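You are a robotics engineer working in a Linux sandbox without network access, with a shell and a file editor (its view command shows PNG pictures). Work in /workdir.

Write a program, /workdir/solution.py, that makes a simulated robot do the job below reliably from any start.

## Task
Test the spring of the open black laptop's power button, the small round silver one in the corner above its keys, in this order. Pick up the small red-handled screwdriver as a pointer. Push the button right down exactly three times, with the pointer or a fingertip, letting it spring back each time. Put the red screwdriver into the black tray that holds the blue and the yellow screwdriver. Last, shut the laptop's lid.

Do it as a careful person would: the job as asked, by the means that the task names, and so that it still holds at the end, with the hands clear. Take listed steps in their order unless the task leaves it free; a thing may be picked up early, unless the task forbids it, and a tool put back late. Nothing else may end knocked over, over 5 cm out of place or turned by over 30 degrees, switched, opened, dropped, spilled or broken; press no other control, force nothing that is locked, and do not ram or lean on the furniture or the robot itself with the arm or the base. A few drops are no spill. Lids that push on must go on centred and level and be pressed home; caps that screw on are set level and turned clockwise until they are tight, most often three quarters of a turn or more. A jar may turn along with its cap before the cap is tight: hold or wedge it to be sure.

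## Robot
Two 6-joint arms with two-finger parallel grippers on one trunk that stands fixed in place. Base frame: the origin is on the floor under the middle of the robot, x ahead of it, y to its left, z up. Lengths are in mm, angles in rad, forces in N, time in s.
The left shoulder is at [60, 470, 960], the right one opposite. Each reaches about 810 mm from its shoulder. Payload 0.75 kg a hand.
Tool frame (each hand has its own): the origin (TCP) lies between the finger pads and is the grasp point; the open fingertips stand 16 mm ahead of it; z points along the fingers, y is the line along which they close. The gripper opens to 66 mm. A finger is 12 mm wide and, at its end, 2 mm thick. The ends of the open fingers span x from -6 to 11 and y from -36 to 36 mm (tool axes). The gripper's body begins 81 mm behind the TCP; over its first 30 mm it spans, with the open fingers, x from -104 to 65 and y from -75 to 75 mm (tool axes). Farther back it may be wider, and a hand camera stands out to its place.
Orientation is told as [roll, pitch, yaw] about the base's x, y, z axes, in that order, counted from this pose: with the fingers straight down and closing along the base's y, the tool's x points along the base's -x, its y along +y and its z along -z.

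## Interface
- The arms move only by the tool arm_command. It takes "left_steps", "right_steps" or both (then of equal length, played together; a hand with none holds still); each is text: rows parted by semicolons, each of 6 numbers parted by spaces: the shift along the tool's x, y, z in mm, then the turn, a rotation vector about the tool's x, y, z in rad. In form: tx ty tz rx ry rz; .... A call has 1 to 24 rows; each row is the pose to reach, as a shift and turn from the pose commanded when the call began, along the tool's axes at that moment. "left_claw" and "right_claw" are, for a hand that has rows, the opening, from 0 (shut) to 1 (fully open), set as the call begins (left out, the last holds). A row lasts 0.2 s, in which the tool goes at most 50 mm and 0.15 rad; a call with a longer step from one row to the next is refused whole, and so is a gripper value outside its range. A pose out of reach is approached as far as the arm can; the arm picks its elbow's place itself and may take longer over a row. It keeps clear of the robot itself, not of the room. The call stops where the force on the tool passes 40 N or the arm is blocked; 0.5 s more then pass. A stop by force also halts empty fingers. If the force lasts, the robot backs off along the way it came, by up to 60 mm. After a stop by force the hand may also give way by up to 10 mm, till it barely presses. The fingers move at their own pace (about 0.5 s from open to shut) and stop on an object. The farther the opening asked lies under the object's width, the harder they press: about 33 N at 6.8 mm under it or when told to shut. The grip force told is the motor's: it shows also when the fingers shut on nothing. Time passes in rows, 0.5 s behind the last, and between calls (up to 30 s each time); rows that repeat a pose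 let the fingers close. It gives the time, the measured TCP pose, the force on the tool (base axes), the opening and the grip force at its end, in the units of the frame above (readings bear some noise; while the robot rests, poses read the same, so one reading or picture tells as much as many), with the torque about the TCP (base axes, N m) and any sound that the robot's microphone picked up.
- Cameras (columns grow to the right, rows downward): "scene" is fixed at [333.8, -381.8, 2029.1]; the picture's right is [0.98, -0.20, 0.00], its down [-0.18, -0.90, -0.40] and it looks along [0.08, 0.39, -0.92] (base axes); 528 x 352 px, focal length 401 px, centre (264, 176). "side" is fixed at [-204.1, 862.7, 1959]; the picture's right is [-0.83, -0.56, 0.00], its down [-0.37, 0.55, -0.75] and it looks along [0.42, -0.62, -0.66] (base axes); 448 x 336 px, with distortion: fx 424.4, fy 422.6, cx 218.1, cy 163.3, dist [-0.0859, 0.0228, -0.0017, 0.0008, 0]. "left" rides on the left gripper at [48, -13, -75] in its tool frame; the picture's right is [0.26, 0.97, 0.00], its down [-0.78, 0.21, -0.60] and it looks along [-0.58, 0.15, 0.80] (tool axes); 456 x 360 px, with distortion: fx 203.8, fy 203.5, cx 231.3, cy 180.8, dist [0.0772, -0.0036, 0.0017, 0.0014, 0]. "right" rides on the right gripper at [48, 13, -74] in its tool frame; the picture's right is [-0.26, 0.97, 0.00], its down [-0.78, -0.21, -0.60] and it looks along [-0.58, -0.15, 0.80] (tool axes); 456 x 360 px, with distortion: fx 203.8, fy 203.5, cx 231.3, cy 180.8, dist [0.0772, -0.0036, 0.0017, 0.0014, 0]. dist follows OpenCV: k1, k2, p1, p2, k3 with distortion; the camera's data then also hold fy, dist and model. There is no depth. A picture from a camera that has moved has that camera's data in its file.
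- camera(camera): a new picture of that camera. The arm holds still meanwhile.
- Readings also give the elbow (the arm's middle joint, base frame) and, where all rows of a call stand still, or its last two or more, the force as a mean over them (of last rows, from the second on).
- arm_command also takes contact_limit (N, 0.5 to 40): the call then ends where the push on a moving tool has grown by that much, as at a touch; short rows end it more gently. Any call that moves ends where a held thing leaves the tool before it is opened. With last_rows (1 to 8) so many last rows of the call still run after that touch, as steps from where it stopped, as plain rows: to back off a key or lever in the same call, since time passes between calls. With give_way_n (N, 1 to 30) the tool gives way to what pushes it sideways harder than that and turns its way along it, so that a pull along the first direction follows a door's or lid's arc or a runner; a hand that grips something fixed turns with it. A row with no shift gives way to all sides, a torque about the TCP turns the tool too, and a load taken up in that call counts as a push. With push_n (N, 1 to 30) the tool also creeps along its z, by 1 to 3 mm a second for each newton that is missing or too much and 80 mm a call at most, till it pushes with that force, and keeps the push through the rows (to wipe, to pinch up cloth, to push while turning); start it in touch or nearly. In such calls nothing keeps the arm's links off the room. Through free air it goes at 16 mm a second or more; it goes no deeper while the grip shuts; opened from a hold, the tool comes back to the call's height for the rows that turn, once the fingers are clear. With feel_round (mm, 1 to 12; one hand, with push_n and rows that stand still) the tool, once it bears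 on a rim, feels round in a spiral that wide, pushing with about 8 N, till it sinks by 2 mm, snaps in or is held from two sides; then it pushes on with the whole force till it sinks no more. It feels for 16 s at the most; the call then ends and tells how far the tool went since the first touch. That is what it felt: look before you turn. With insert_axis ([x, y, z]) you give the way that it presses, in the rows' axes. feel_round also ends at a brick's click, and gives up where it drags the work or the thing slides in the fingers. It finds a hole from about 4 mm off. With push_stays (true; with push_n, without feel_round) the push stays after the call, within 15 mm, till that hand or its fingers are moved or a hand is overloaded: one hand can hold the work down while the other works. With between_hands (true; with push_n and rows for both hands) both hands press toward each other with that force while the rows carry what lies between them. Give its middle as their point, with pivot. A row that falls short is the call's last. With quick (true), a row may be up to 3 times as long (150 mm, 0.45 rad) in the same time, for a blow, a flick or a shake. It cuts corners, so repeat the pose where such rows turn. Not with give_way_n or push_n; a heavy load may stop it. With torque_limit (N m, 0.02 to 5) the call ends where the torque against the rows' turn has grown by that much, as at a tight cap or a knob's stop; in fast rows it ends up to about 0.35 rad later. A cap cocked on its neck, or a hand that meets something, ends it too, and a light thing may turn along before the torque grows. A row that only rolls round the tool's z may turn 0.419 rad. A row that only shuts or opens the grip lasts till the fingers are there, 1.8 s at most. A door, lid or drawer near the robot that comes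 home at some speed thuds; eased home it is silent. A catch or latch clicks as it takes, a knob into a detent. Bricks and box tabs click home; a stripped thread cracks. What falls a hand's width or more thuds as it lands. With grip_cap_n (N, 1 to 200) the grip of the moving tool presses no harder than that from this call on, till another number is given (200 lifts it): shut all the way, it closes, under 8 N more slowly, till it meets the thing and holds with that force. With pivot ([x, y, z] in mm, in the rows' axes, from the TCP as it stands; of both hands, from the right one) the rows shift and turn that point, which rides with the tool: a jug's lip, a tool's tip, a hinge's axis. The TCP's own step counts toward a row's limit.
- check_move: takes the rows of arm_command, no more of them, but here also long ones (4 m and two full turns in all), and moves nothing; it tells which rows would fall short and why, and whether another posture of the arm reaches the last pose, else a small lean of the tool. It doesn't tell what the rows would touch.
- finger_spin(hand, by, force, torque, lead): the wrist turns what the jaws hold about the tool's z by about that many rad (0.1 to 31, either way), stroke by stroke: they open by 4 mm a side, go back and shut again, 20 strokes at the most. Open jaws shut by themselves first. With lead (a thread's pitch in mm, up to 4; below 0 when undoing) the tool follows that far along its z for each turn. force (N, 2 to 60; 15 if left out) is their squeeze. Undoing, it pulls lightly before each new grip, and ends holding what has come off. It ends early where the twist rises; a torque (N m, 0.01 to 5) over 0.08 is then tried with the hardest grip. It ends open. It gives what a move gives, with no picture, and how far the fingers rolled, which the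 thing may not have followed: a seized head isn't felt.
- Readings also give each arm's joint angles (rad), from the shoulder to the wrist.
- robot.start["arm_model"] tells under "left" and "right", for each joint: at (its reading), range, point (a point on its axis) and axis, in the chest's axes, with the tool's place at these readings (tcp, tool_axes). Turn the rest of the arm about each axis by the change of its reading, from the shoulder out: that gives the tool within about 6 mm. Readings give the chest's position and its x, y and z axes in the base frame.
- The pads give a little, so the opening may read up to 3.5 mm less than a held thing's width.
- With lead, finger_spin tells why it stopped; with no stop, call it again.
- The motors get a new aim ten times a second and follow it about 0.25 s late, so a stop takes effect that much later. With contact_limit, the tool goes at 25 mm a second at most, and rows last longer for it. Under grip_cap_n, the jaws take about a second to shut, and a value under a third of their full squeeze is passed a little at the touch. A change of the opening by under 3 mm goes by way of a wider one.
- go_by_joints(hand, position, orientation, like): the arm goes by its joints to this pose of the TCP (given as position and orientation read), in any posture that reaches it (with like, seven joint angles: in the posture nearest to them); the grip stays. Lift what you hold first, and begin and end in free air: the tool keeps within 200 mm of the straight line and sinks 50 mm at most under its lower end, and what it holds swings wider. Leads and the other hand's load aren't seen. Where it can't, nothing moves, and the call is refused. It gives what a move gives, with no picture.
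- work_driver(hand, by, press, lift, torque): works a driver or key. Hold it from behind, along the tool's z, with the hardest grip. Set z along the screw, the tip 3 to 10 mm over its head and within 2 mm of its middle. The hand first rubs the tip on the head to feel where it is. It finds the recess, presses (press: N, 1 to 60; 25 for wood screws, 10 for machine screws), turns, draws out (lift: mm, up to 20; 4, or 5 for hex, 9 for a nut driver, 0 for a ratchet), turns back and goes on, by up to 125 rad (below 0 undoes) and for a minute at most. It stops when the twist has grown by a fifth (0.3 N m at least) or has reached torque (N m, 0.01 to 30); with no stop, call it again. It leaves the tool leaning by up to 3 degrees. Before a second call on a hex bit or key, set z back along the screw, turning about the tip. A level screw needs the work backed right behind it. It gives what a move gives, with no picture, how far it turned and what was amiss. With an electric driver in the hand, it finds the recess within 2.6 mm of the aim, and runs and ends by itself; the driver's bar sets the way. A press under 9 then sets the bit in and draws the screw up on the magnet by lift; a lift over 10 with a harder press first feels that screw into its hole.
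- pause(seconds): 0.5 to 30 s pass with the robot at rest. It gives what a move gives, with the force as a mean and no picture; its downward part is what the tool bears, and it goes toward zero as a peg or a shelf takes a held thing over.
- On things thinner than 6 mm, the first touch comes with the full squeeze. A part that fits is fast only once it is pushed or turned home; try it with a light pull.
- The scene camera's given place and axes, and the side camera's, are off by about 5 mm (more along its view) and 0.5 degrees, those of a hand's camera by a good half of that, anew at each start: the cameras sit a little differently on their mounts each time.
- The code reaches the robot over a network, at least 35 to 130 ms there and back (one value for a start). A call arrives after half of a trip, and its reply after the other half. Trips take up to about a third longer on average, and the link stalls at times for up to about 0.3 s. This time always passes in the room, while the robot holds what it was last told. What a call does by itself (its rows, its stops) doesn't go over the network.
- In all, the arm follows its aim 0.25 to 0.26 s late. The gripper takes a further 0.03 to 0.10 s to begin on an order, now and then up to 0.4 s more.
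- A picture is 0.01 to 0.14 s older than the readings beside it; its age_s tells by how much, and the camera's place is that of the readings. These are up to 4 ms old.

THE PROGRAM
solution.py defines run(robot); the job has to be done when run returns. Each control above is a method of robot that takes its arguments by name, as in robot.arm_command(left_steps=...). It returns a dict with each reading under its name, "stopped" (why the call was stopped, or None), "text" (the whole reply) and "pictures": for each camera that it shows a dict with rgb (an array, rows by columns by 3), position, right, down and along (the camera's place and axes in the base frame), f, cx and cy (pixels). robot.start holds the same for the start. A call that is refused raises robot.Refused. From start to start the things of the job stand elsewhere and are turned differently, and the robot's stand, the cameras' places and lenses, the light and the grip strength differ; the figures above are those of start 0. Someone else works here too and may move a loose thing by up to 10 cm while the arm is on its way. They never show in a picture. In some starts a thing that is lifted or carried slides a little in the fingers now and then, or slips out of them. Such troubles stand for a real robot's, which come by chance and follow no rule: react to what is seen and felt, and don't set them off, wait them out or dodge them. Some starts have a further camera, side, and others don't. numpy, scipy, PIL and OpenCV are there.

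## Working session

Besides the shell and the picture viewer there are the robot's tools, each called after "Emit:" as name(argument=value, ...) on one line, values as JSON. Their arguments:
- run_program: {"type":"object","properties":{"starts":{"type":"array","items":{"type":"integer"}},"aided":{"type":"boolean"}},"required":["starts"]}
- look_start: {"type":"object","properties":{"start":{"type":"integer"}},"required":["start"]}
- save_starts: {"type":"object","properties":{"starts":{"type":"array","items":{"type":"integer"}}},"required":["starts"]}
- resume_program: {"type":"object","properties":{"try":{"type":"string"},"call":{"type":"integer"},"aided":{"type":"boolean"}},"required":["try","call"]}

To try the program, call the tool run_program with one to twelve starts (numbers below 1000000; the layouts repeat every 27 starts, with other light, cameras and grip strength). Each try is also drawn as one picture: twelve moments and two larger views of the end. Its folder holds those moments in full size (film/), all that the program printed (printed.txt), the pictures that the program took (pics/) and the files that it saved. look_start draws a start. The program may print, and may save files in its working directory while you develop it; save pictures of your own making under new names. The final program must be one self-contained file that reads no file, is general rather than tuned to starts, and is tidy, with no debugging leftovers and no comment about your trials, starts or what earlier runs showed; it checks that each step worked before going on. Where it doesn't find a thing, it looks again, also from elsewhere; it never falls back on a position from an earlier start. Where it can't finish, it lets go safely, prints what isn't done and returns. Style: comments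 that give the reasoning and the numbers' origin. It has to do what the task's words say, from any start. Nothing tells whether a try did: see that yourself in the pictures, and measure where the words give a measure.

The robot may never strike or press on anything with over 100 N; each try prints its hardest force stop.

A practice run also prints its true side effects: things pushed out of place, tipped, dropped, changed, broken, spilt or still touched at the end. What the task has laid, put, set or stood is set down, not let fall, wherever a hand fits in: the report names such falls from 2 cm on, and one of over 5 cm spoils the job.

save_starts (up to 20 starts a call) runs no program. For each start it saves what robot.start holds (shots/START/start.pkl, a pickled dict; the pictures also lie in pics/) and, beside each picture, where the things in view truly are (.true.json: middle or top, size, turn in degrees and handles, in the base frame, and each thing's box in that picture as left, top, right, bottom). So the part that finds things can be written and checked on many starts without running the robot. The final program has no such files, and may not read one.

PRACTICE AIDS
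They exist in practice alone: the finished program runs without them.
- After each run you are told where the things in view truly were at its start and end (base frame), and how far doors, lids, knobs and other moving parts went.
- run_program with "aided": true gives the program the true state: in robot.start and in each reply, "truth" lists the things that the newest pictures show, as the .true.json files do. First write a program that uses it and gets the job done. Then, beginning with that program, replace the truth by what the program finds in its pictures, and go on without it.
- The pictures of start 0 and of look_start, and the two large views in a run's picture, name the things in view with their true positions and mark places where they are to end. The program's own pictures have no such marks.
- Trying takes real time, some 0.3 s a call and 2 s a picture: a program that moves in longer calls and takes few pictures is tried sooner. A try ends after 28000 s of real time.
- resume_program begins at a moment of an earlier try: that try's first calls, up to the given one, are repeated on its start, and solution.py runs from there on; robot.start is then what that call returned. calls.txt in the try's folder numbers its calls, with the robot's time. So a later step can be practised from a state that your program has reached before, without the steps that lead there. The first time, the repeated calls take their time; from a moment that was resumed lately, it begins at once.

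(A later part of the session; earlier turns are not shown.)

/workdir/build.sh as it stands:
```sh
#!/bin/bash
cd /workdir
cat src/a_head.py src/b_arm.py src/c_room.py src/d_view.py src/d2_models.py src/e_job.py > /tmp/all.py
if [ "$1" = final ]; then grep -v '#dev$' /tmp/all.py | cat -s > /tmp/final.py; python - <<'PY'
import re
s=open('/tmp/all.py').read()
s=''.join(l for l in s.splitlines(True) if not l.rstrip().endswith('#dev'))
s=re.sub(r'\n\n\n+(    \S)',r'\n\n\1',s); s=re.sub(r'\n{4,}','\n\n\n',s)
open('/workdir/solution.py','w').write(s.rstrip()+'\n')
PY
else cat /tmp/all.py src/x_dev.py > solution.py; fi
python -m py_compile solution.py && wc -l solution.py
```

Emit:
run_program(starts=[412,439,418], aided=true)

```text
start 412: the program ran to its end; ended at 384 s after 184 calls; force stops 0; side effects: none; picture: runs/046_start412/film.png
truly, at the start (base frame, mm): precision screwdriver middle [576.0, -397.0, 887.0], turned -35.0 degrees; screwdriver tray top [432.0, -241.0, 884.0], turned -90.0 degrees; laptop lid middle [433.0, 50.0, 1017.0], turned to 85.3 degrees (shut 0.0, open 120.0); scrubbing brush middle [397.0, 550.0, 922.0], turned 0.0 degrees; vice jaw middle [310.0, 740.0, 950.0], slid to 0.0 (shut 0.0, open 80.0); precision screwdriver middle [430.0, -279.0, 891.0], turned -93.0 degrees; vice screw bar middle [235.0, 740.0, 926.0], turned to 0.0 degrees (shut 0.0, open -200.0); edge connector strip middle [398.0, 241.0, 881.0], turned -114.0 degrees; screwdriver tray middle [432.0, -241.0, 900.0], turned -93.0 degrees; spray bottle trigger middle [545.0, 748.0, 1105.0], turned to -0.0 degrees (shut 0.0, open 20.0); memory board middle [489.0, 291.0, 881.0], turned 2.0 degrees; precision screwdriver middle [433.0, -227.0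, 891.0], turned -93.0 degrees; board fragment middle [600.0, -550.0, 884.0], turned -90.0 degrees; plastic offcut middle [527.0, -199.0, 922.0], turned -145.0 degrees; board fragment middle [567.0, -243.0, 896.0], turned 131.0 degrees; plastic offcut middle [603.0, 305.0, 891.0], turned -76.0 degrees
truly, at the end (base frame, mm): precision screwdriver middle [429.0, -253.0, 891.0], turned -93.0 degrees; screwdriver tray top [431.0, -246.0, 884.0], turned -90.0 degrees; laptop lid middle [331.0, 42.0, 912.0], turned to -0.0 degrees (shut 0.0, open 120.0); scrubbing brush middle [397.0, 550.0, 922.0], turned 0.0 degrees; vice jaw middle [310.0, 740.0, 950.0], slid to 0.0 (shut 0.0, open 80.0); precision screwdriver middle [429.0, -281.0, 891.0], turned -94.0 degrees; edge connector strip middle [398.0, 241.0, 881.0], turned -114.0 degrees; vice screw bar middle [235.0, 740.0, 926.0], turned to 0.0 degrees (shut 0.0, open -200.0); screwdriver tray middle [431.0, -246.0, 900.0], turned -94.0 degrees; memory board middle [489.0, 291.0, 881.0], turned 2.0 degrees; precision screwdriver middle [433.0, -229.0, 891.0], turned -93.0 degrees; spray bottle trigger middle [545.0, 748.0, 1105.0], turned to -0.0 degrees (shut 0.0, open 20.0); board fragment middle [600.0, -550.0, 884.0], turned -90.0 degrees; plastic offcut middle [526.0, -202.0, 922.0], turned -145.0 degrees; plastic offcut middle [603.0, 305.0, 891.0], turned -76.0 degrees; board fragment middle [567.0, -243.0, 896.0], turned 131.0 degrees
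truly, parts that move: laptop lid turns from 0 (shut) to 120 (open) degrees: 85.3 at the start, -0 to 85.3 on the way, -0 at the end; vice jaw slides from 0 (shut) to 80 (open) mm: 0 at the start, 0 to 0 on the way, 0 at the end; vice screw bar turns from 0 (shut) to -200 (open) degrees: 0 at the start, 0 to 0 on the way, 0 at the end; spray bottle trigger turns from 0 (shut) to 20 (open) degrees: -0 at the start, -0 to -0 on the way, -0 at the end; laptop power button slides from 0 (shut) to 1 (open) mm: -0 at the start, -0 to 1.1 on the way, -0 at the end; disk eraser switch turns from -22 (shut) to 22 (open) degrees: -22 at the start, -22 to -22 on the way, -22 at the end
Setback: test drop lean_out
All done.

start 439: the program ran to its end; ended at 395 s after 185 calls; force stops 0; side effects: none; picture: runs/046_start439/film.png
truly, at the start (base frame, mm): precision screwdriver middle [576.0, -397.0, 887.0], turned -35.0 degrees; screwdriver tray top [432.0, -241.0, 884.0], turned -90.0 degrees; laptop lid middle [433.0, 50.0, 1017.0], turned to 85.3 degrees (shut 0.0, open 120.0); scrubbing brush middle [397.0, 550.0, 922.0], turned 0.0 degrees; vice jaw middle [310.0, 740.0, 950.0], slid to 0.0 (shut 0.0, open 80.0); precision screwdriver middle [430.0, -279.0, 891.0], turned -93.0 degrees; vice screw bar middle [235.0, 740.0, 926.0], turned to 0.0 degrees (shut 0.0, open -200.0); edge connector strip middle [398.0, 241.0, 881.0], turned -114.0 degrees; screwdriver tray middle [432.0, -241.0, 900.0], turned -93.0 degrees; memory board middle [489.0, 291.0, 881.0], turned 2.0 degrees; precision screwdriver middle [433.0, -227.0, 891.0], turned -93.0 degrees; board fragment middle [600.0, -550.0, 884.0], turned -90.0 degrees; plastic offcut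 middle [527.0, -199.0, 922.0], turned -145.0 degrees; coax socket middle [589.0, 310.0, 885.0], turned -140.0 degrees; coax socket middle [553.0, 249.0, 885.0], turned -76.0 degrees; board fragment middle [567.0, -243.0, 896.0], turned 131.0 degrees
truly, at the end (base frame, mm): precision screwdriver middle [429.0, -256.0, 891.0], turned -95.0 degrees; screwdriver tray top [432.0, -246.0, 884.0], turned -91.0 degrees; laptop lid middle [331.0, 42.0, 912.0], turned to -0.0 degrees (shut 0.0, open 120.0); scrubbing brush middle [397.0, 550.0, 922.0], turned 0.0 degrees; vice jaw middle [310.0, 740.0, 950.0], slid to 0.0 (shut 0.0, open 80.0); precision screwdriver middle [429.0, -282.0, 891.0], turned -93.0 degrees; vice screw bar middle [235.0, 740.0, 926.0], turned to 0.0 degrees (shut 0.0, open -200.0); edge connector strip middle [398.0, 241.0, 881.0], turned -114.0 degrees; screwdriver tray middle [432.0, -246.0, 900.0], turned -94.0 degrees; memory board middle [489.0, 291.0, 881.0], turned 2.0 degrees; precision screwdriver middle [433.0, -229.0, 891.0], turned -94.0 degrees; board fragment middle [600.0, -550.0, 884.0], turned -90.0 degrees; plastic offcut middle [527.0, -204.0, 922.0], turned -146.0 degrees; coax socket middle [589.0, 310.0, 885.0], turned -140.0 degrees; coax socket middle [553.0, 249.0, 885.0], turned -76.0 degrees; board fragment middle [567.0, -243.0, 896.0], turned 131.0 degrees
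truly, parts that move: laptop lid turns from 0 (shut) to 120 (open) degrees: 85.3 at the start, -0 to 85.3 on the way, -0 at the end; vice jaw slides from 0 (shut) to 80 (open) mm: 0 at the start, 0 to 0 on the way, 0 at the end; vice screw bar turns from 0 (shut) to -200 (open) degrees: 0 at the start, 0 to 0 on the way, 0 at the end; disk eraser switch turns from -22 (shut) to 22 (open) degrees: -22 at the start, -22 to -22 on the way, -22 at the end; laptop power button slides from 0 (shut) to 1 (open) mm: -0 at the start, -0 to 1.1 on the way, -0 at the end; spray bottle trigger turns from 0 (shut) to 20 (open) degrees: -0 at the start, -0 to -0 on the way, -0 at the end
Setback: test drop lean_out
All done.

start 418: the program ran to its end; ended at 357 s after 162 calls; force stops 0; side effects: none; picture: runs/046_start418/film.png
truly, at the start (base frame, mm): precision screwdriver middle [558.0, -468.0, 887.0], turned 37.0 degrees; screwdriver tray top [452.0, -270.0, 884.0], turned 117.0 degrees; laptop lid middle [483.0, 50.0, 1017.0], turned to 85.3 degrees (shut 0.0, open 120.0); plastic offcut middle [387.0, -350.0, 922.0], turned 62.0 degrees; scrubbing brush middle [447.0, 550.0, 922.0], turned 0.0 degrees; vice jaw middle [360.0, 740.0, 950.0], slid to 0.0 (shut 0.0, open 80.0); precision screwdriver middle [458.0, -283.0, 891.0], turned 114.0 degrees; vice screw bar middle [285.0, 740.0, 926.0], turned to 0.0 degrees (shut 0.0, open -200.0); screwdriver tray middle [452.0, -270.0, 900.0], turned 113.0 degrees; precision screwdriver middle [437.0, -235.0, 891.0], turned 114.0 degrees; spray bottle trigger middle [595.0, 748.0, 1105.0], turned to -0.0 degrees (shut 0.0, open 20.0); memory board middle [539.0, 291.0, 881.0], turned 2.0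 degrees; antenna lead middle [392.0, -137.0, 870.0]
truly, at the end (base frame, mm): precision screwdriver middle [447.0, -260.0, 891.0], turned 113.0 degrees; screwdriver tray top [453.0, -272.0, 884.0], turned 117.0 degrees; laptop lid middle [382.0, 41.0, 912.0], turned to -0.0 degrees (shut 0.0, open 120.0); plastic offcut middle [389.0, -355.0, 922.0], turned 62.0 degrees; scrubbing brush middle [447.0, 550.0, 922.0], turned 0.0 degrees; precision screwdriver middle [458.0, -284.0, 891.0], turned 113.0 degrees; vice jaw middle [360.0, 740.0, 950.0], slid to 0.0 (shut 0.0, open 80.0); vice screw bar middle [285.0, 740.0, 926.0], turned to 0.0 degrees (shut 0.0, open -200.0); precision screwdriver middle [438.0, -238.0, 891.0], turned 113.0 degrees; screwdriver tray middle [453.0, -272.0, 900.0], turned 114.0 degrees; memory board middle [539.0, 291.0, 881.0], turned 2.0 degrees; antenna lead middle [412.0, -143.0, 868.0]; board fragment middle [650.0, -550.0, 884.0], turned -90.0 degrees; coax socket middle [639.0, 310.0, 885.0], turned -140.0 degrees; board fragment middle [617.0, -243.0, 896.0], turned 131.0 degrees; plastic offcut middle [653.0, 305.0, 891.0], turned -76.0 degrees
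truly, parts that move: laptop lid turns from 0 (shut) to 120 (open) degrees: 85.3 at the start, -0 to 85.3 on the way, -0 at the end; vice jaw slides from 0 (shut) to 80 (open) mm: 0 at the start, 0 to 0 on the way, 0 at the end; vice screw bar turns from 0 (shut) to -200 (open) degrees: 0 at the start, 0 to 0 on the way, 0 at the end; spray bottle trigger turns from 0 (shut) to 20 (open) degrees: -0 at the start, -0 to -0 on the way, -0 at the end; disk eraser switch turns from -22 (shut) to 22 (open) degrees: -22 at the start, -22 to -22 on the way, -22 at the end; laptop power button slides from 0 (shut) to 1 (open) mm: -0 at the start, -0 to 1.1 on the way, -0 at the end
Setback: test drop lean_out
All done.
```

```bash
cd /workdir; cp -r src /tmp/src_046; ./build.sh final; awk 'length>100 {print "long: "FNR}' solution.py; grep -n -E "note\(|keep\(|#dev|pickle|open\(|truth|Spy|traceback" solution.py; python -m pyflakes solution.py 2>/dev/null; cp solution.py /tmp/final_047.py; diff /tmp/final_035.py solution.py | grep '^>' | cut -c3-
```

```text
1634 solution.py
def lean(frame):
    """How steeply a frame's x axis rises, in whole degrees."""
    return round(np.degrees(np.arcsin(frame[2, 0])))


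def resting(view, driver, earlier):
    """A screwdriver's frame made level, unless it leans steeply, as on a rim after a fall.

    A level one seems to lean by 10 degrees at most, and up to 25 degrees a level grip takes
    it. Once it was seen to lean more, the lower limit holds, so that the hand does not waver.
    """
    free, _ = refine(view, driver_model, driver, (8, 8, 12, 0.01, 15, 8), pivot=DRIVER.middle)
    if abs(lean(free)) < (10 if lean(earlier) else 25):
        return levelled(driver, DRIVER.middle)
    return flat(*free[:3, 3], heading(free)) @ pose(axes=turn(y=-np.radians(lean(free))))


        A grip for the job stands nearly upright on the level handle. Where that cannot be
        had, any slanted grip serves to fetch the screwdriver to a better place.
        arm, plans, slope = self.right, [], lean(self.driver)
        hopeful = not slope and (present is None or present.fit)
                                    (0, 12, -12)) if hopeful else ()
                    clear = min(self.clearance(shifted(backed(tool, way), 6 * UP), gap)
                                for way in (0, 50, 100))
                    cost = (abs(pitch - slope) / (1 if fit else 3) + abs(roll) + askew / 2
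            self.driver = resting(view, driver, self.driver)
        # below its middle. The bench is met within 3 mm of the plan; if not, the handle
        # is propped up on something, and the fingers go no deeper.
        arm.touch_down(arm.tool[2, 3] - grip.tool[2, 3] + 3)
        """Carry the screwdriver to where an upright grip has reach and room.

        It goes low over the bench, or, where that way is barred, high enough to clear the tray.
        """
        arm, choices = self.right, []
        veers = np.radians(range(-180, 180, 15))
        for rise, way, veer in itertools.product((6, TRAY_HEIGHT + 15), range(30, 310, 15), veers):
            start, shift = shifted(arm.tool, rise * UP), way * turn(z=veer) @ arm.inward(arm.tool)
            lain = shifted(levelled(self.driver, DRIVER.middle), shift)
            ends = apply(lain, driver_outline())
            short = arm.stretch(lain @ grip_frame(GRIP_STATION)) - REACH
            # The bench is sure to come as near as the tray's middle; farther out, it is cluttered.
            astray = 5 * max(0, self.tray[0, 3] - apply(lain, DRIVER.middle)[0]) + max(0, shift[0])
                    + astray + way / 5 + rise / 3 + max(0, -shift[0]) / 10)
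            choices.append((cost, rise, shift))
        _, rise, shift = min(choices, key=lambda choice: choice[0])
        arm.lift(rise)
        arm.move(shifted(arm.tool, shift), step=10)
        # It may have lain on something as high as the tray.
        if not arm.touch_down(rise + TRAY_HEIGHT + 10):
            raise Setback("the red screwdriver finds nothing to lie on")
            aslant = 90 - lean(tool @ self.held)
            cost = (2.5 * max(0, 10 - room) + 0.7 * max(0, 13 - room) + 0.25 * aslant - 0.15 * dip
        the fingers. The button may click twice if the cap bounces, as it does from 40 mm/s on,
        or if the stroke ends near 1 N. So the stroke keeps under 30 mm/s and runs on without a
        halt to 3.5 N, of which friction takes up to 1.5.
        arm.stroke(arm.held_up() - height - 3.5 / arm.stiffness, step=6)
                arm.stroke(arm.held_up() - 4 / arm.stiffness, step=6)
                print("Setback:", complaint)
        # The screwdriver may slip several times running, and each slip uses up a try.
        self.persist(self.right, self.use_driver, 12, "the red screwdriver does not stay put")
```

Emit:
run_program(starts=[513,514,515,516,517,518,519,520,521,522,523,524])

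```text
start 513: the program ran to its end; ended at 272 s after 109 calls; force stops 0; side effects: none; picture: runs/047_start513/film.png
truly, at the start (base frame, mm): precision screwdriver middle [631.0, -293.0, 887.0], turned -150.0 degrees; screwdriver tray top [544.0, -124.0, 884.0], turned 95.0 degrees; laptop lid middle [533.0, 200.0, 1017.0], turned to 85.3 degrees (shut 0.0, open 120.0); edge connector strip middle [498.0, 391.0, 881.0], turned -114.0 degrees; scrubbing brush middle [497.0, 700.0, 922.0], turned 0.0 degrees; memory board middle [589.0, 441.0, 881.0], turned 2.0 degrees; laptop middle [434.0, 193.0, 894.0], turned -86.0 degrees; plastic offcut middle [453.0, -174.0, 922.0], turned 40.0 degrees; coax socket middle [638.0, 420.0, 885.0], turned -76.0 degrees
truly, at the end (base frame, mm): precision screwdriver middle [544.0, -113.0, 891.0], turned 90.0 degrees; screwdriver tray top [544.0, -125.0, 884.0], turned 95.0 degrees; laptop lid middle [432.0, 192.0, 912.0], turned to -0.0 degrees (shut 0.0, open 120.0); edge connector strip middle [498.0, 391.0, 881.0], turned -114.0 degrees; scrubbing brush middle [497.0, 700.0, 922.0], turned 0.0 degrees; memory board middle [589.0, 441.0, 881.0], turned 2.0 degrees; laptop middle [434.0, 192.0, 894.0], turned -87.0 degrees; plastic offcut middle [453.0, -174.0, 922.0], turned 40.0 degrees; coax socket middle [638.0, 420.0, 885.0], turned -76.0 degrees; coax socket middle [653.0, 399.0, 885.0], turned -76.0 degrees; coax socket middle [660.0, 438.0, 885.0], turned -38.0 degrees; coax socket middle [668.0, 419.0, 885.0], turned -22.0 degrees; coax socket middle [689.0, 460.0, 885.0], turned -140.0 degrees; repair mat middle [573.0, 190.0, 881.0], turned -106.0 degrees; precision screwdriver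 middle [544.0, -138.0, 891.0], turned 92.0 degrees
truly, parts that move: laptop lid turns from 0 (shut) to 120 (open) degrees: 85.3 at the start, -0 to 85.3 on the way, -0 at the end; disk eraser switch turns from -22 (shut) to 22 (open) degrees: -22 at the start, -22 to -22 on the way, -22 at the end; laptop power button slides from 0 (shut) to 1 (open) mm: -0 at the start, -0 to 1.1 on the way, -0 at the end
Not done: 3 presses of the button (4 heard)

start 514: the program ran to its end; ended at 246 s after 93 calls; force stops 0; side effects: none; picture: runs/047_start514/film.png
truly, at the start (base frame, mm): precision screwdriver middle [484.0, -386.0, 887.0], turned 138.0 degrees; screwdriver tray top [482.0, -241.0, 884.0], turned -90.0 degrees; laptop lid middle [483.0, 50.0, 1017.0], turned to 85.3 degrees (shut 0.0, open 120.0); scrubbing brush middle [447.0, 550.0, 922.0], turned 0.0 degrees; vice jaw middle [360.0, 740.0, 950.0], slid to 0.0 (shut 0.0, open 80.0); vice screw bar middle [285.0, 740.0, 926.0], turned to 0.0 degrees (shut 0.0, open -200.0); precision screwdriver middle [480.0, -279.0, 891.0], turned -93.0 degrees; edge connector strip middle [448.0, 241.0, 881.0], turned -114.0 degrees; screwdriver tray middle [482.0, -241.0, 900.0], turned -93.0 degrees; precision screwdriver middle [483.0, -227.0, 891.0], turned -93.0 degrees; antenna lead middle [392.0, -137.0, 870.0]
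truly, at the end (base frame, mm): precision screwdriver middle [478.0, -252.0, 891.0], turned -93.0 degrees; screwdriver tray top [482.0, -244.0, 884.0], turned -91.0 degrees; laptop lid middle [382.0, 41.0, 912.0], turned to -0.0 degrees (shut 0.0, open 120.0); scrubbing brush middle [447.0, 550.0, 922.0], turned 0.0 degrees; vice jaw middle [360.0, 740.0, 950.0], slid to 0.0 (shut 0.0, open 80.0); vice screw bar middle [285.0, 740.0, 926.0], turned to 0.0 degrees (shut 0.0, open -200.0); precision screwdriver middle [479.0, -289.0, 891.0], turned -94.0 degrees; edge connector strip middle [448.0, 241.0, 881.0], turned -114.0 degrees; screwdriver tray middle [482.0, -244.0, 900.0], turned -94.0 degrees; precision screwdriver middle [483.0, -229.0, 891.0], turned -94.0 degrees; antenna lead middle [392.0, -137.0, 870.0]; antenna lead middle [412.0, -143.0, 868.0]; board fragment middle [650.0, -550.0, 884.0], turned -90.0 degrees; plastic offcut middle [577.0, -202.0, 922.0], turned -145.0 degrees; board fragment middle [617.0, -243.0, 896.0], turned 131.0 degrees; spray bottle middle [595.0, 785.0, 1015.0], turned 90.0 degrees
truly, parts that move: laptop lid turns from 0 (shut) to 120 (open) degrees: 85.3 at the start, -0 to 85.3 on the way, -0 at the end; vice jaw slides from 0 (shut) to 80 (open) mm: 0 at the start, 0 to 0 on the way, 0 at the end; vice screw bar turns from 0 (shut) to -200 (open) degrees: 0 at the start, 0 to 0 on the way, 0 at the end; laptop power button slides from 0 (shut) to 1 (open) mm: -0 at the start, -0 to 1.1 on the way, -0 at the end
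All done.

start 515: the program ran to its end; ended at 242 s after 92 calls; force stops 0; side effects: none; picture: runs/047_start515/film.png
truly, at the start (base frame, mm): precision screwdriver middle [557.0, -410.0, 887.0], turned 110.0 degrees; screwdriver tray top [436.0, -208.0, 884.0], turned 72.0 degrees; laptop lid middle [483.0, 100.0, 1017.0], turned to 85.3 degrees (shut 0.0, open 120.0); scrubbing brush middle [447.0, 600.0, 922.0], turned 0.0 degrees; plastic offcut middle [333.0, -219.0, 922.0], turned 17.0 degrees; vice jaw middle [360.0, 790.0, 950.0], slid to 0.0 (shut 0.0, open 80.0); precision screwdriver middle [431.0, -221.0, 891.0], turned 69.0 degrees; memory board middle [539.0, 341.0, 881.0], turned 2.0 degrees; vice screw bar middle [285.0, 790.0, 926.0], turned to 0.0 degrees (shut 0.0, open -200.0); screwdriver tray middle [436.0, -208.0, 900.0], turned 69.0 degrees; coax socket middle [588.0, 320.0, 885.0], turned -76.0 degrees; precision screwdriver middle [450.0, -173.0, 891.0], turned 69.0 degrees; coax socket middle [610.0, 338.0, 885.0], turned -38.0 degrees; coax socket middle [603.0, 299.0, 885.0], turned -76.0 degrees; coax socket middle [618.0, 319.0, 885.0], turned -22.0 degrees; board fragment middle [650.0, -500.0, 884.0], turned -90.0 degrees
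truly, at the end (base frame, mm): precision screwdriver middle [441.0, -196.0, 891.0], turned -112.0 degrees; screwdriver tray top [438.0, -204.0, 884.0], turned 73.0 degrees; laptop lid middle [382.0, 92.0, 912.0], turned to -0.0 degrees (shut 0.0, open 120.0); scrubbing brush middle [447.0, 600.0, 922.0], turned 0.0 degrees; plastic offcut middle [335.0, -218.0, 922.0], turned 19.0 degrees; memory board middle [539.0, 341.0, 881.0], turned 2.0 degrees; vice jaw middle [360.0, 790.0, 950.0], slid to 0.0 (shut 0.0, open 80.0); precision screwdriver middle [434.0, -213.0, 891.0], turned 69.0 degrees; vice screw bar middle [285.0, 790.0, 926.0], turned to 0.0 degrees (shut 0.0, open -200.0); screwdriver tray middle [438.0, -204.0, 900.0], turned 70.0 degrees; coax socket middle [588.0, 320.0, 885.0], turned -76.0 degrees; coax socket middle [610.0, 338.0, 885.0], turned -38.0 degrees; precision screwdriver middle [454.0, -160.0, 891.0], turned 70.0 degrees; coax socket middle [603.0, 299.0, 885.0], turned -76.0 degrees; coax socket middle [618.0, 319.0, 885.0], turned -22.0 degrees; coax socket middle [639.0, 360.0, 885.0], turned -140.0 degrees
truly, parts that move: laptop lid turns from 0 (shut) to 120 (open) degrees: 85.3 at the start, -0 to 85.3 on the way, -0 at the end; vice jaw slides from 0 (shut) to 80 (open) mm: 0 at the start, 0 to 0 on the way, 0 at the end; vice screw bar turns from 0 (shut) to -200 (open) degrees: 0 at the start, 0 to 0 on the way, 0 at the end; laptop power button slides from 0 (shut) to 1 (open) mm: -0 at the start, -0 to 1.1 on the way, -0 at the end; disk eraser switch turns from -22 (shut) to 22 (open) degrees: -22 at the start, -22 to -22 on the way, -22 at the end
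All done.

start 516: the program ran to its end; ended at 263 s after 103 calls; force stops 0; side effects: none; picture: runs/047_start516/film.png
truly, at the start (base frame, mm): precision screwdriver middle [669.0, -384.0, 887.0], turned 23.0 degrees; screwdriver tray top [469.0, -250.0, 884.0], turned 110.0 degrees; laptop lid middle [483.0, 50.0, 1017.0], turned to 85.3 degrees (shut 0.0, open 120.0); scrubbing brush middle [447.0, 550.0, 922.0], turned 0.0 degrees; plastic offcut middle [394.0, -322.0, 922.0], turned 55.0 degrees; vice jaw middle [360.0, 740.0, 950.0], slid to 0.0 (shut 0.0, open 80.0); vice screw bar middle [285.0, 740.0, 926.0], turned to 0.0 degrees (shut 0.0, open -200.0); precision screwdriver middle [473.0, -263.0, 891.0], turned 106.0 degrees; screwdriver tray middle [469.0, -250.0, 900.0], turned 106.0 degrees; precision screwdriver middle [458.0, -214.0, 891.0], turned 106.0 degrees; edge connector strip middle [448.0, 241.0, 881.0], turned -114.0 degrees; antenna lead middle [392.0, -137.0, 870.0]
truly, at the end (base frame, mm): precision screwdriver middle [465.0, -244.0, 891.0], turned -74.0 degrees; screwdriver tray top [469.0, -251.0, 884.0], turned 110.0 degrees; laptop lid middle [382.0, 42.0, 912.0], turned to -0.0 degrees (shut 0.0, open 120.0); scrubbing brush middle [447.0, 550.0, 922.0], turned 0.0 degrees; plastic offcut middle [395.0, -322.0, 922.0], turned 55.0 degrees; precision screwdriver middle [483.0, -294.0, 891.0], turned -72.0 degrees; vice jaw middle [360.0, 740.0, 950.0], slid to 0.0 (shut 0.0, open 80.0); vice screw bar middle [285.0, 740.0, 926.0], turned to 0.0 degrees (shut 0.0, open -200.0); screwdriver tray middle [469.0, -251.0, 900.0], turned 107.0 degrees; edge connector strip middle [448.0,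 241.0, 881.0], turned -114.0 degrees; precision screwdriver middle [458.0, -214.0, 891.0], turned 107.0 degrees; antenna lead middle [392.0, -137.0, 870.0]; antenna lead middle [412.0, -143.0, 868.0]; board fragment middle [650.0, -550.0, 884.0], turned -90.0 degrees; coax socket middle [603.0, 249.0, 885.0], turned -76.0 degrees; coax socket middle [618.0, 269.0, 885.0], turned -22.0 degrees
truly, parts that move: laptop lid turns from 0 (shut) to 120 (open) degrees: 85.3 at the start, -0 to 85.3 on the way, -0 at the end; vice jaw slides from 0 (shut) to 80 (open) mm: 0 at the start, 0 to 0 on the way, 0 at the end; vice screw bar turns from 0 (shut) to -200 (open) degrees: 0 at the start, 0 to 0 on the way, 0 at the end; laptop power button slides from 0 (shut) to 1 (open) mm: -0 at the start, -0 to 1.1 on the way, -0 at the end
All done.

start 517: the program ran to its end; ended at 296 s after 120 calls; force stops 0; side effects: none; picture: runs/047_start517/film.png
truly, at the start (base frame, mm): precision screwdriver middle [705.0, -350.0, 887.0], turned 44.0 degrees; screwdriver tray top [532.0, -191.0, 884.0], turned -90.0 degrees; laptop lid middle [533.0, 100.0, 1017.0], turned to 85.3 degrees (shut 0.0, open 120.0); scrubbing brush middle [497.0, 600.0, 922.0], turned 0.0 degrees; vice screw bar middle [335.0, 790.0, 926.0], turned to 0.0 degrees (shut 0.0, open -200.0); vice jaw middle [410.0, 790.0, 950.0], slid to 0.0 (shut 0.0, open 80.0); memory board middle [589.0, 341.0, 881.0], turned 2.0 degrees; precision screwdriver middle [530.0, -229.0, 891.0], turned -93.0 degrees
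truly, at the end (base frame, mm): precision screwdriver middle [531.0, -201.0, 891.0], turned 87.0 degrees; screwdriver tray top [532.0, -191.0, 884.0], turned -90.0 degrees; laptop lid middle [432.0, 92.0, 912.0], turned to -0.0 degrees (shut 0.0, open 120.0); scrubbing brush middle [497.0, 600.0, 922.0], turned 0.0 degrees; vice screw bar middle [335.0, 790.0, 926.0], turned to 0.0 degrees (shut 0.0, open -200.0); vice jaw middle [410.0, 790.0, 950.0], slid to 0.0 (shut 0.0, open 80.0); memory board middle [589.0, 341.0, 881.0], turned 2.0 degrees; precision screwdriver middle [530.0, -229.0, 891.0], turned -93.0 degrees; screwdriver tray middle [532.0, -191.0, 900.0], turned -93.0 degrees; coax socket middle [638.0, 320.0, 885.0], turned -76.0 degrees; coax socket middle [660.0, 338.0, 885.0], turned -38.0 degrees; precision screwdriver middle [533.0, -177.0, 891.0], turned -93.0 degrees
truly, parts that move: laptop lid turns from 0 (shut) to 120 (open) degrees: 85.3 at the start, -0 to 85.3 on the way, -0 at the end; vice screw bar turns from 0 (shut) to -200 (open) degrees: 0 at the start, 0 to 0 on the way, 0 at the end; vice jaw slides from 0 (shut) to 80 (open) mm: 0 at the start, 0 to 0 on the way, 0 at the end; laptop power button slides from 0 (shut) to 1 (open) mm: -0 at the start, -0 to 1.1 on the way, -0 at the end
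All done.

start 518: the program ran to its end; ended at 250 s after 93 calls; force stops 0; side effects: none; picture: runs/047_start518/film.png
truly, at the start (base frame, mm): precision screwdriver middle [511.0, -337.0, 887.0], turned 87.0 degrees; screwdriver tray top [482.0, -241.0, 884.0], turned -90.0 degrees; laptop lid middle [483.0, 50.0, 1017.0], turned to 85.3 degrees (shut 0.0, open 120.0); scrubbing brush middle [447.0, 550.0, 922.0], turned 0.0 degrees; vice jaw middle [360.0, 740.0, 950.0], slid to 0.0 (shut 0.0, open 80.0); vice screw bar middle [285.0, 740.0, 926.0], turned to 0.0 degrees (shut 0.0, open -200.0); precision screwdriver middle [480.0, -279.0, 891.0], turned -93.0 degrees; screwdriver tray middle [482.0, -241.0, 900.0], turned -93.0 degrees; memory board middle [539.0, 291.0, 881.0], turned 2.0 degrees; spray bottle trigger middle [595.0, 748.0, 1105.0], turned to -0.0 degrees (shut 0.0, open 20.0); precision screwdriver middle [483.0, -227.0, 891.0], turned -93.0 degrees; coax socket middle [610.0, 288.0, 885.0], turned -38.0 degrees
truly, at the end (base frame, mm): precision screwdriver middle [480.0, -253.0, 891.0], turned -94.0 degrees; screwdriver tray top [482.0, -241.0, 884.0], turned -90.0 degrees; laptop lid middle [381.0, 42.0, 912.0], turned to -0.0 degrees (shut 0.0, open 120.0); scrubbing brush middle [447.0, 550.0, 922.0], turned 0.0 degrees; vice jaw middle [360.0, 740.0, 950.0], slid to 0.0 (shut 0.0, open 80.0); vice screw bar middle [285.0, 740.0, 926.0], turned to 0.0 degrees (shut 0.0, open -200.0); precision screwdriver middle [480.0, -279.0, 891.0], turned -93.0 degrees; screwdriver tray middle [482.0, -241.0, 900.0], turned -93.0 degrees; memory board middle [539.0, 291.0, 881.0], turned 2.0 degrees; precision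 screwdriver middle [483.0, -227.0, 891.0], turned -93.0 degrees; coax socket middle [610.0, 288.0, 885.0], turned -38.0 degrees; antenna lead middle [392.0, -137.0, 870.0]; antenna lead middle [412.0, -143.0, 868.0]; board fragment middle [650.0, -550.0, 884.0], turned -90.0 degrees; plastic offcut middle [577.0, -199.0, 922.0], turned -145.0 degrees; coax socket middle [639.0, 310.0, 885.0], turned -140.0 degrees
truly, parts that move: laptop lid turns from 0 (shut) to 120 (open) degrees: 85.3 at the start, -0 to 85.3 on the way, -0 at the end; vice jaw slides from 0 (shut) to 80 (open) mm: 0 at the start, 0 to 0 on the way, 0 at the end; vice screw bar turns from 0 (shut) to -200 (open) degrees: 0 at the start, 0 to 0 on the way, 0 at the end; spray bottle trigger turns from 0 (shut) to 20 (open) degrees: -0 at the start, -0 to -0 on the way, -0 at the end; laptop power button slides from 0 (shut) to 1 (open) mm: -0 at the start, -0 to 1.1 on the way, -0 at the end
All done.

start 519: the program ran to its end; ended at 284 s after 105 calls; force stops 0; side effects: none; picture: runs/047_start519/film.png
truly, at the start (base frame, mm): precision screwdriver middle [508.0, -284.0, 887.0], turned -48.0 degrees; screwdriver tray top [482.0, -141.0, 884.0], turned -90.0 degrees; laptop lid middle [483.0, 150.0, 1017.0], turned to 85.3 degrees (shut 0.0, open 120.0); scrubbing brush middle [447.0, 650.0, 922.0], turned 0.0 degrees; memory board middle [539.0, 391.0, 881.0], turned 2.0 degrees; coax socket middle [588.0, 370.0, 885.0], turned -76.0 degrees; coax socket middle [610.0, 388.0, 885.0], turned -38.0 degrees; coax socket middle [603.0, 349.0, 885.0], turned -76.0 degrees; laptop middle [384.0, 143.0, 894.0], turned -86.0 degrees; coax socket middle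 [618.0, 369.0, 885.0], turned -22.0 degrees; vice jaw middle [360.0, 840.0, 950.0], slid to 0.0 (shut 0.0, open 80.0); coax socket middle [639.0, 410.0, 885.0], turned -140.0 degrees; vice screw bar middle [285.0, 840.0, 926.0], turned to 0.0 degrees (shut 0.0, open -200.0); plastic offcut middle [653.0, 405.0, 891.0], turned -76.0 degrees; precision screwdriver middle [480.0, -179.0, 891.0], turned -93.0 degrees; board fragment middle [650.0, -450.0, 884.0], turned -90.0 degrees
truly, at the end (base frame, mm): precision screwdriver middle [480.0, -156.0, 891.0], turned -92.0 degrees; screwdriver tray top [482.0, -139.0, 884.0], turned -90.0 degrees; laptop lid middle [382.0, 142.0, 912.0], turned to -0.0 degrees (shut 0.0, open 120.0); scrubbing brush middle [447.0, 650.0, 922.0], turned 0.0 degrees; memory board middle [539.0, 391.0, 881.0], turned 2.0 degrees; coax socket middle [588.0, 370.0, 885.0], turned -76.0 degrees; coax socket middle [610.0, 388.0, 885.0], turned -38.0 degrees; coax socket middle [603.0, 349.0, 885.0], turned -76.0 degrees; coax socket middle [618.0, 369.0, 885.0], turned -22.0 degrees; laptop middle [384.0, 142.0, 894.0], turned -87.0 degrees; coax socket middle [639.0, 410.0, 885.0], turned -140.0 degrees; vice jaw middle [360.0, 840.0, 950.0], slid to 0.0 (shut 0.0, open 80.0); plastic offcut middle [653.0, 405.0, 891.0], turned -76.0 degrees; vice screw bar middle [285.0, 840.0, 926.0], turned to 0.0 degrees (shut 0.0, open -200.0); board fragment middle [650.0, -450.0, 884.0], turned -90.0 degrees; wire link middle [634.0, 324.0, 881.0], turned -90.0 degrees
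truly, parts that move: laptop lid turns from 0 (shut) to 120 (open) degrees: 85.3 at the start, -0 to 85.3 on the way, -0 at the end; vice jaw slides from 0 (shut) to 80 (open) mm: 0 at the start, 0 to 0 on the way, 0 at the end; vice screw bar turns from 0 (shut) to -200 (open) degrees: 0 at the start, 0 to 0 on the way, 0 at the end; laptop power button slides from 0 (shut) to 1 (open) mm: -0 at the start, -0 to 1.1 on the way, -0 at the end
Not done: 3 presses of the button (4 heard)

start 520: the program ran to its end; ended at 268 s after 99 calls; force stops 0; side effects: none; picture: runs/047_start520/film.png
truly, at the start (base frame, mm): precision screwdriver middle [576.0, -397.0, 887.0], turned -35.0 degrees; screwdriver tray top [432.0, -241.0, 884.0], turned -90.0 degrees; laptop lid middle [433.0, 50.0, 1017.0], turned to 85.3 degrees (shut 0.0, open 120.0); scrubbing brush middle [397.0, 550.0, 922.0], turned 0.0 degrees; vice jaw middle [310.0, 740.0, 950.0], slid to 0.0 (shut 0.0, open 80.0); precision screwdriver middle [430.0, -279.0, 891.0], turned -93.0 degrees; vice screw bar middle [235.0, 740.0, 926.0], turned to 0.0 degrees (shut 0.0, open -200.0); edge connector strip middle [398.0, 241.0, 881.0], turned -114.0 degrees; screwdriver tray middle [432.0, -241.0, 900.0], turned -93.0 degrees; memory board middle [489.0, 291.0, 881.0], turned 2.0 degrees; precision screwdriver middle [433.0, -227.0, 891.0], turned -93.0 degrees; coax socket middle [538.0, 270.0, 885.0], turned -76.0 degrees; coax socket middle [560.0, 288.0, 885.0], turned -38.0 degrees; board fragment middle [600.0, -550.0, 884.0], turned -90.0 degrees; plastic offcut middle [527.0, -199.0, 922.0], turned -145.0 degrees; coax socket middle [589.0, 310.0, 885.0], turned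 -140.0 degrees
truly, at the end (base frame, mm): precision screwdriver middle [430.0, -253.0, 891.0], turned -94.0 degrees; screwdriver tray top [432.0, -241.0, 884.0], turned -90.0 degrees; laptop lid middle [331.0, 42.0, 912.0], turned to -0.0 degrees (shut 0.0, open 120.0); scrubbing brush middle [397.0, 550.0, 922.0], turned 0.0 degrees; vice jaw middle [310.0, 740.0, 950.0], slid to 0.0 (shut 0.0, open 80.0); precision screwdriver middle [429.0, -287.0, 891.0], turned -94.0 degrees; edge connector strip middle [398.0, 241.0, 881.0], turned -114.0 degrees; vice screw bar middle [235.0, 740.0, 926.0], turned to 0.0 degrees (shut 0.0, open -200.0); screwdriver tray middle [432.0, -241.0, 900.0], turned -93.0 degrees; memory board middle [489.0, 291.0, 881.0], turned 2.0 degrees; precision screwdriver middle [433.0, -227.0, 891.0], turned -93.0 degrees; coax socket middle [538.0, 270.0, 885.0], turned -76.0 degrees; coax socket middle [560.0, 288.0, 885.0], turned -38.0 degrees; board fragment middle [600.0, -550.0, 884.0], turned -90.0 degrees; coax socket middle [589.0, 310.0, 885.0], turned -140.0 degrees; plastic offcut middle [527.0, -199.0, 922.0], turned -145.0 degrees
truly, parts that move: laptop lid turns from 0 (shut) to 120 (open) degrees: 85.3 at the start, -0 to 85.3 on the way, -0 at the end; vice jaw slides from 0 (shut) to 80 (open) mm: 0 at the start, 0 to 0 on the way, 0 at the end; vice screw bar turns from 0 (shut) to -200 (open) degrees: 0 at the start, 0 to 0 on the way, 0 at the end; laptop power button slides from 0 (shut) to 1 (open) mm: -0 at the start, -0 to 1.1 on the way, -0 at the end
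All done.

start 521: the program ran to its end; ended at 278 s after 103 calls; force stops 0; side effects: none; picture: runs/047_start521/film.png
truly, at the start (base frame, mm): precision screwdriver middle [544.0, -474.0, 887.0], turned -66.0 degrees; screwdriver tray top [497.0, -279.0, 884.0], turned -85.0 degrees; laptop lid middle [533.0, 50.0, 1017.0], turned to 85.3 degrees (shut 0.0, open 120.0); scrubbing brush middle [497.0, 550.0, 922.0], turned 0.0 degrees; vice screw bar middle [335.0, 740.0, 926.0], turned to 0.0 degrees (shut 0.0, open -200.0); vice jaw middle [410.0, 740.0, 950.0], slid to 0.0 (shut 0.0, open 80.0); screwdriver tray middle [497.0, -279.0, 900.0], turned -88.0 degrees; precision screwdriver middle [498.0, -317.0, 891.0], turned -88.0 degrees; precision screwdriver middle [497.0, -265.0, 891.0], turned -88.0 degrees; memory board middle [589.0, 291.0, 881.0], turned 2.0 degrees; plastic offcut middle [588.0, -229.0, 922.0], turned -140.0 degrees
truly, at the end (base frame, mm): precision screwdriver middle [494.0, -292.0, 891.0], turned -89.0 degrees; screwdriver tray top [497.0, -281.0, 884.0], turned -85.0 degrees; laptop lid middle [431.0, 43.0, 912.0], turned to -0.0 degrees (shut 0.0, open 120.0); scrubbing brush middle [497.0, 550.0, 922.0], turned 0.0 degrees; vice screw bar middle [335.0, 740.0, 926.0], turned to 0.0 degrees (shut 0.0, open -200.0); vice jaw middle [410.0, 740.0, 950.0], slid to 0.0 (shut 0.0, open 80.0); screwdriver tray middle [497.0, -281.0, 900.0], turned -89.0 degrees; precision screwdriver middle [498.0, -319.0, 891.0], turned -88.0 degrees; precision screwdriver middle [496.0, -254.0, 891.0], turned 93.0 degrees; memory board middle [589.0, 291.0, 881.0], turned 2.0 degrees; plastic offcut middle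 [587.0, -231.0, 922.0], turned -140.0 degrees; antenna lead middle [442.0, -137.0, 870.0]; antenna lead middle [462.0, -142.0, 868.0]
truly, parts that move: laptop lid turns from 0 (shut) to 120 (open) degrees: 85.3 at the start, -0 to 85.3 on the way, -0 at the end; vice screw bar turns from 0 (shut) to -200 (open) degrees: 0 at the start, 0 to 0 on the way, 0 at the end; vice jaw slides from 0 (shut) to 80 (open) mm: 0 at the start, 0 to 0 on the way, 0 at the end; disk eraser switch turns from -22 (shut) to 22 (open) degrees: -22 at the start, -22 to -22 on the way, -22 at the end; laptop power button slides from 0 (shut) to 1 (open) mm: -0 at the start, -0 to 1.1 on the way, -0 at the end
All done.

start 522: the program ran to its end; ended at 270 s after 98 calls; force stops 0; side effects: none; picture: runs/047_start522/film.png
truly, at the start (base frame, mm): precision screwdriver middle [460.0, -433.0, 887.0], turned -123.0 degrees; screwdriver tray top [482.0, -241.0, 884.0], turned -90.0 degrees; laptop lid middle [483.0, 50.0, 1017.0], turned to 85.3 degrees (shut 0.0, open 120.0); scrubbing brush middle [447.0, 550.0, 922.0], turned 0.0 degrees; vice jaw middle [360.0, 740.0, 950.0], slid to 0.0 (shut 0.0, open 80.0); vice screw bar middle [285.0, 740.0, 926.0], turned to 0.0 degrees (shut 0.0, open -200.0); precision screwdriver middle [480.0, -279.0, 891.0], turned -93.0 degrees; screwdriver tray middle [482.0, -241.0, 900.0], turned -93.0 degrees; spray bottle trigger middle [595.0, 748.0, 1105.0], turned to -0.0 degrees (shut 0.0, open 20.0); memory board middle [539.0, 291.0, 881.0], turned 2.0 degrees; precision screwdriver middle [483.0, -227.0, 891.0], turned -93.0 degrees
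truly, at the end (base frame, mm): precision screwdriver middle [480.0, -256.0, 891.0], turned -93.0 degrees; screwdriver tray top [482.0, -238.0, 884.0], turned -89.0 degrees; laptop lid middle [382.0, 41.0, 912.0], turned to -0.0 degrees (shut 0.0, open 120.0); scrubbing brush middle [447.0, 550.0, 922.0], turned 0.0 degrees; vice jaw middle [360.0, 740.0, 950.0], slid to 0.0 (shut 0.0, open 80.0); vice screw bar middle [285.0, 740.0, 926.0], turned to 0.0 degrees (shut 0.0, open -200.0); precision screwdriver middle [480.0, -280.0, 891.0], turned -96.0 degrees; screwdriver tray middle [482.0, -238.0, 900.0], turned -93.0 degrees; memory board middle [539.0, 291.0, 881.0], turned 2.0 degrees; precision screwdriver middle [484.0, -214.0, 891.0], turned 87.0 degrees; spray bottle trigger middle [595.0, 748.0, 1105.0], turned to -0.0 degrees (shut 0.0, open 20.0); antenna lead middle [412.0, -143.0, 868.0]; board fragment middle [650.0, -550.0, 884.0], turned -90.0 degrees; plastic offcut middle [577.0, -195.0, 922.0], turned -144.0 degrees; board fragment middle [617.0, -243.0, 896.0], turned 131.0 degrees; spray bottle middle [595.0, 785.0, 1015.0], turned 90.0 degrees
truly, parts that move: laptop lid turns from 0 (shut) to 120 (open) degrees: 85.3 at the start, -0 to 85.3 on the way, -0 at the end; vice jaw slides from 0 (shut) to 80 (open) mm: 0 at the start, 0 to 0 on the way, 0 at the end; vice screw bar turns from 0 (shut) to -200 (open) degrees: 0 at the start, 0 to 0 on the way, 0 at the end; spray bottle trigger turns from 0 (shut) to 20 (open) degrees: -0 at the start, -0 to -0 on the way, -0 at the end; disk eraser switch turns from -22 (shut) to 22 (open) degrees: -22 at the start, -22 to -22 on the way, -22 at the end; laptop power button slides from 0 (shut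) to 1 (open) mm: -0 at the start, -0 to 1.1 on the way, -0 at the end
All done.

start 523: the program ran to its end; ended at 282 s after 107 calls; force stops 0; side effects: none; picture: runs/047_start523/film.png
truly, at the start (base frame, mm): precision screwdriver middle [459.0, -247.0, 887.0], turned 17.0 degrees; screwdriver tray top [532.0, -91.0, 884.0], turned -90.0 degrees; laptop lid middle [533.0, 200.0, 1017.0], turned to 85.3 degrees (shut 0.0, open 120.0); edge connector strip middle [498.0, 391.0, 881.0], turned -114.0 degrees; scrubbing brush middle [497.0, 700.0, 922.0], turned 0.0 degrees; memory board middle [589.0, 441.0, 881.0], turned 2.0 degrees; laptop middle [434.0, 193.0, 894.0], turned -86.0 degrees; coax socket middle [638.0, 420.0, 885.0], turned -76.0 degrees
truly, at the end (base frame, mm): precision screwdriver middle [530.0, -101.0, 891.0], turned 87.0 degrees; screwdriver tray top [531.0, -95.0, 884.0], turned -89.0 degrees; laptop lid middle [432.0, 192.0, 912.0], turned to -0.0 degrees (shut 0.0, open 120.0); edge connector strip middle [498.0, 391.0, 881.0], turned -114.0 degrees; scrubbing brush middle [497.0, 700.0, 922.0], turned 0.0 degrees; memory board middle [589.0, 441.0, 881.0], turned 2.0 degrees; laptop middle [434.0, 192.0, 894.0], turned -87.0 degrees; coax socket middle [638.0, 420.0, 885.0], turned -76.0 degrees; coax socket middle [653.0, 399.0, 885.0], turned -76.0 degrees; coax socket middle [660.0, 438.0, 885.0], turned -38.0 degrees; coax socket middle [668.0, 419.0, 885.0], turned -22.0 degrees; coax socket middle [689.0, 460.0, 885.0], turned -140.0 degrees
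truly, parts that move: laptop lid turns from 0 (shut) to 120 (open) degrees: 85.3 at the start, -0 to 85.3 on the way, -0 at the end; laptop power button slides from 0 (shut) to 1 (open) mm: -0 at the start, -0 to 1.1 on the way, -0 at the end
All done.

start 524: the program ran to its end; ended at 250 s after 97 calls; force stops 0; side effects: none; picture: runs/047_start524/film.png
truly, at the start (base frame, mm): precision screwdriver middle [483.0, -377.0, 887.0], turned 97.0 degrees; screwdriver tray top [532.0, -241.0, 884.0], turned -90.0 degrees; laptop lid middle [533.0, 50.0, 1017.0], turned to 85.3 degrees (shut 0.0, open 120.0); scrubbing brush middle [497.0, 550.0, 922.0], turned 0.0 degrees; vice screw bar middle [335.0, 740.0, 926.0], turned to 0.0 degrees (shut 0.0, open -200.0); vice jaw middle [410.0, 740.0, 950.0], slid to 0.0 (shut 0.0, open 80.0); precision screwdriver middle [530.0, -279.0, 891.0], turned -93.0 degrees; screwdriver tray middle [532.0, -241.0, 900.0], turned -93.0 degrees; memory board middle [589.0, 291.0, 881.0], turned 2.0 degrees; precision screwdriver middle [533.0, -227.0, 891.0], turned -93.0 degrees; spray bottle trigger middle [645.0, 748.0, 1105.0], turned to -0.0 degrees (shut 0.0, open 20.0)
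truly, at the end (base frame, mm): precision screwdriver middle [532.0, -254.0, 891.0], turned 87.0 degrees; laptop lid middle [432.0, 42.0, 912.0], turned to -0.0 degrees (shut 0.0, open 120.0); scrubbing brush middle [497.0, 550.0, 922.0], turned 0.0 degrees; vice screw bar middle [335.0, 740.0, 926.0], turned to 0.0 degrees (shut 0.0, open -200.0); vice jaw middle [410.0, 740.0, 950.0], slid to 0.0 (shut 0.0, open 80.0); precision screwdriver middle [530.0, -279.0, 891.0], turned -93.0 degrees; screwdriver tray middle [532.0, -241.0, 900.0], turned -93.0 degrees; memory board middle [589.0, 291.0, 881.0], turned 2.0 degrees; precision screwdriver middle [533.0, -227.0, 891.0], turned -93.0 degrees; antenna lead middle [442.0, -137.0, 870.0]; spray bottle trigger middle [645.0, 748.0, 1105.0], turned to -0.0 degrees (shut 0.0, open 20.0); coax socket middle [638.0, 270.0, 885.0], turned -76.0 degrees
truly, parts that move: laptop lid turns from 0 (shut) to 120 (open) degrees: 85.3 at the start, -0 to 85.3 on the way, -0 at the end; vice screw bar turns from 0 (shut) to -200 (open) degrees: 0 at the start, 0 to 0 on the way, 0 at the end; vice jaw slides from 0 (shut) to 80 (open) mm: 0 at the start, 0 to 0 on the way, 0 at the end; spray bottle trigger turns from 0 (shut) to 20 (open) degrees: -0 at the start, -0 to -0 on the way, -0 at the end; laptop power button slides from 0 (shut) to 1 (open) mm: -0 at the start, -0 to 1.1 on the way, -0 at the end
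All done.
```

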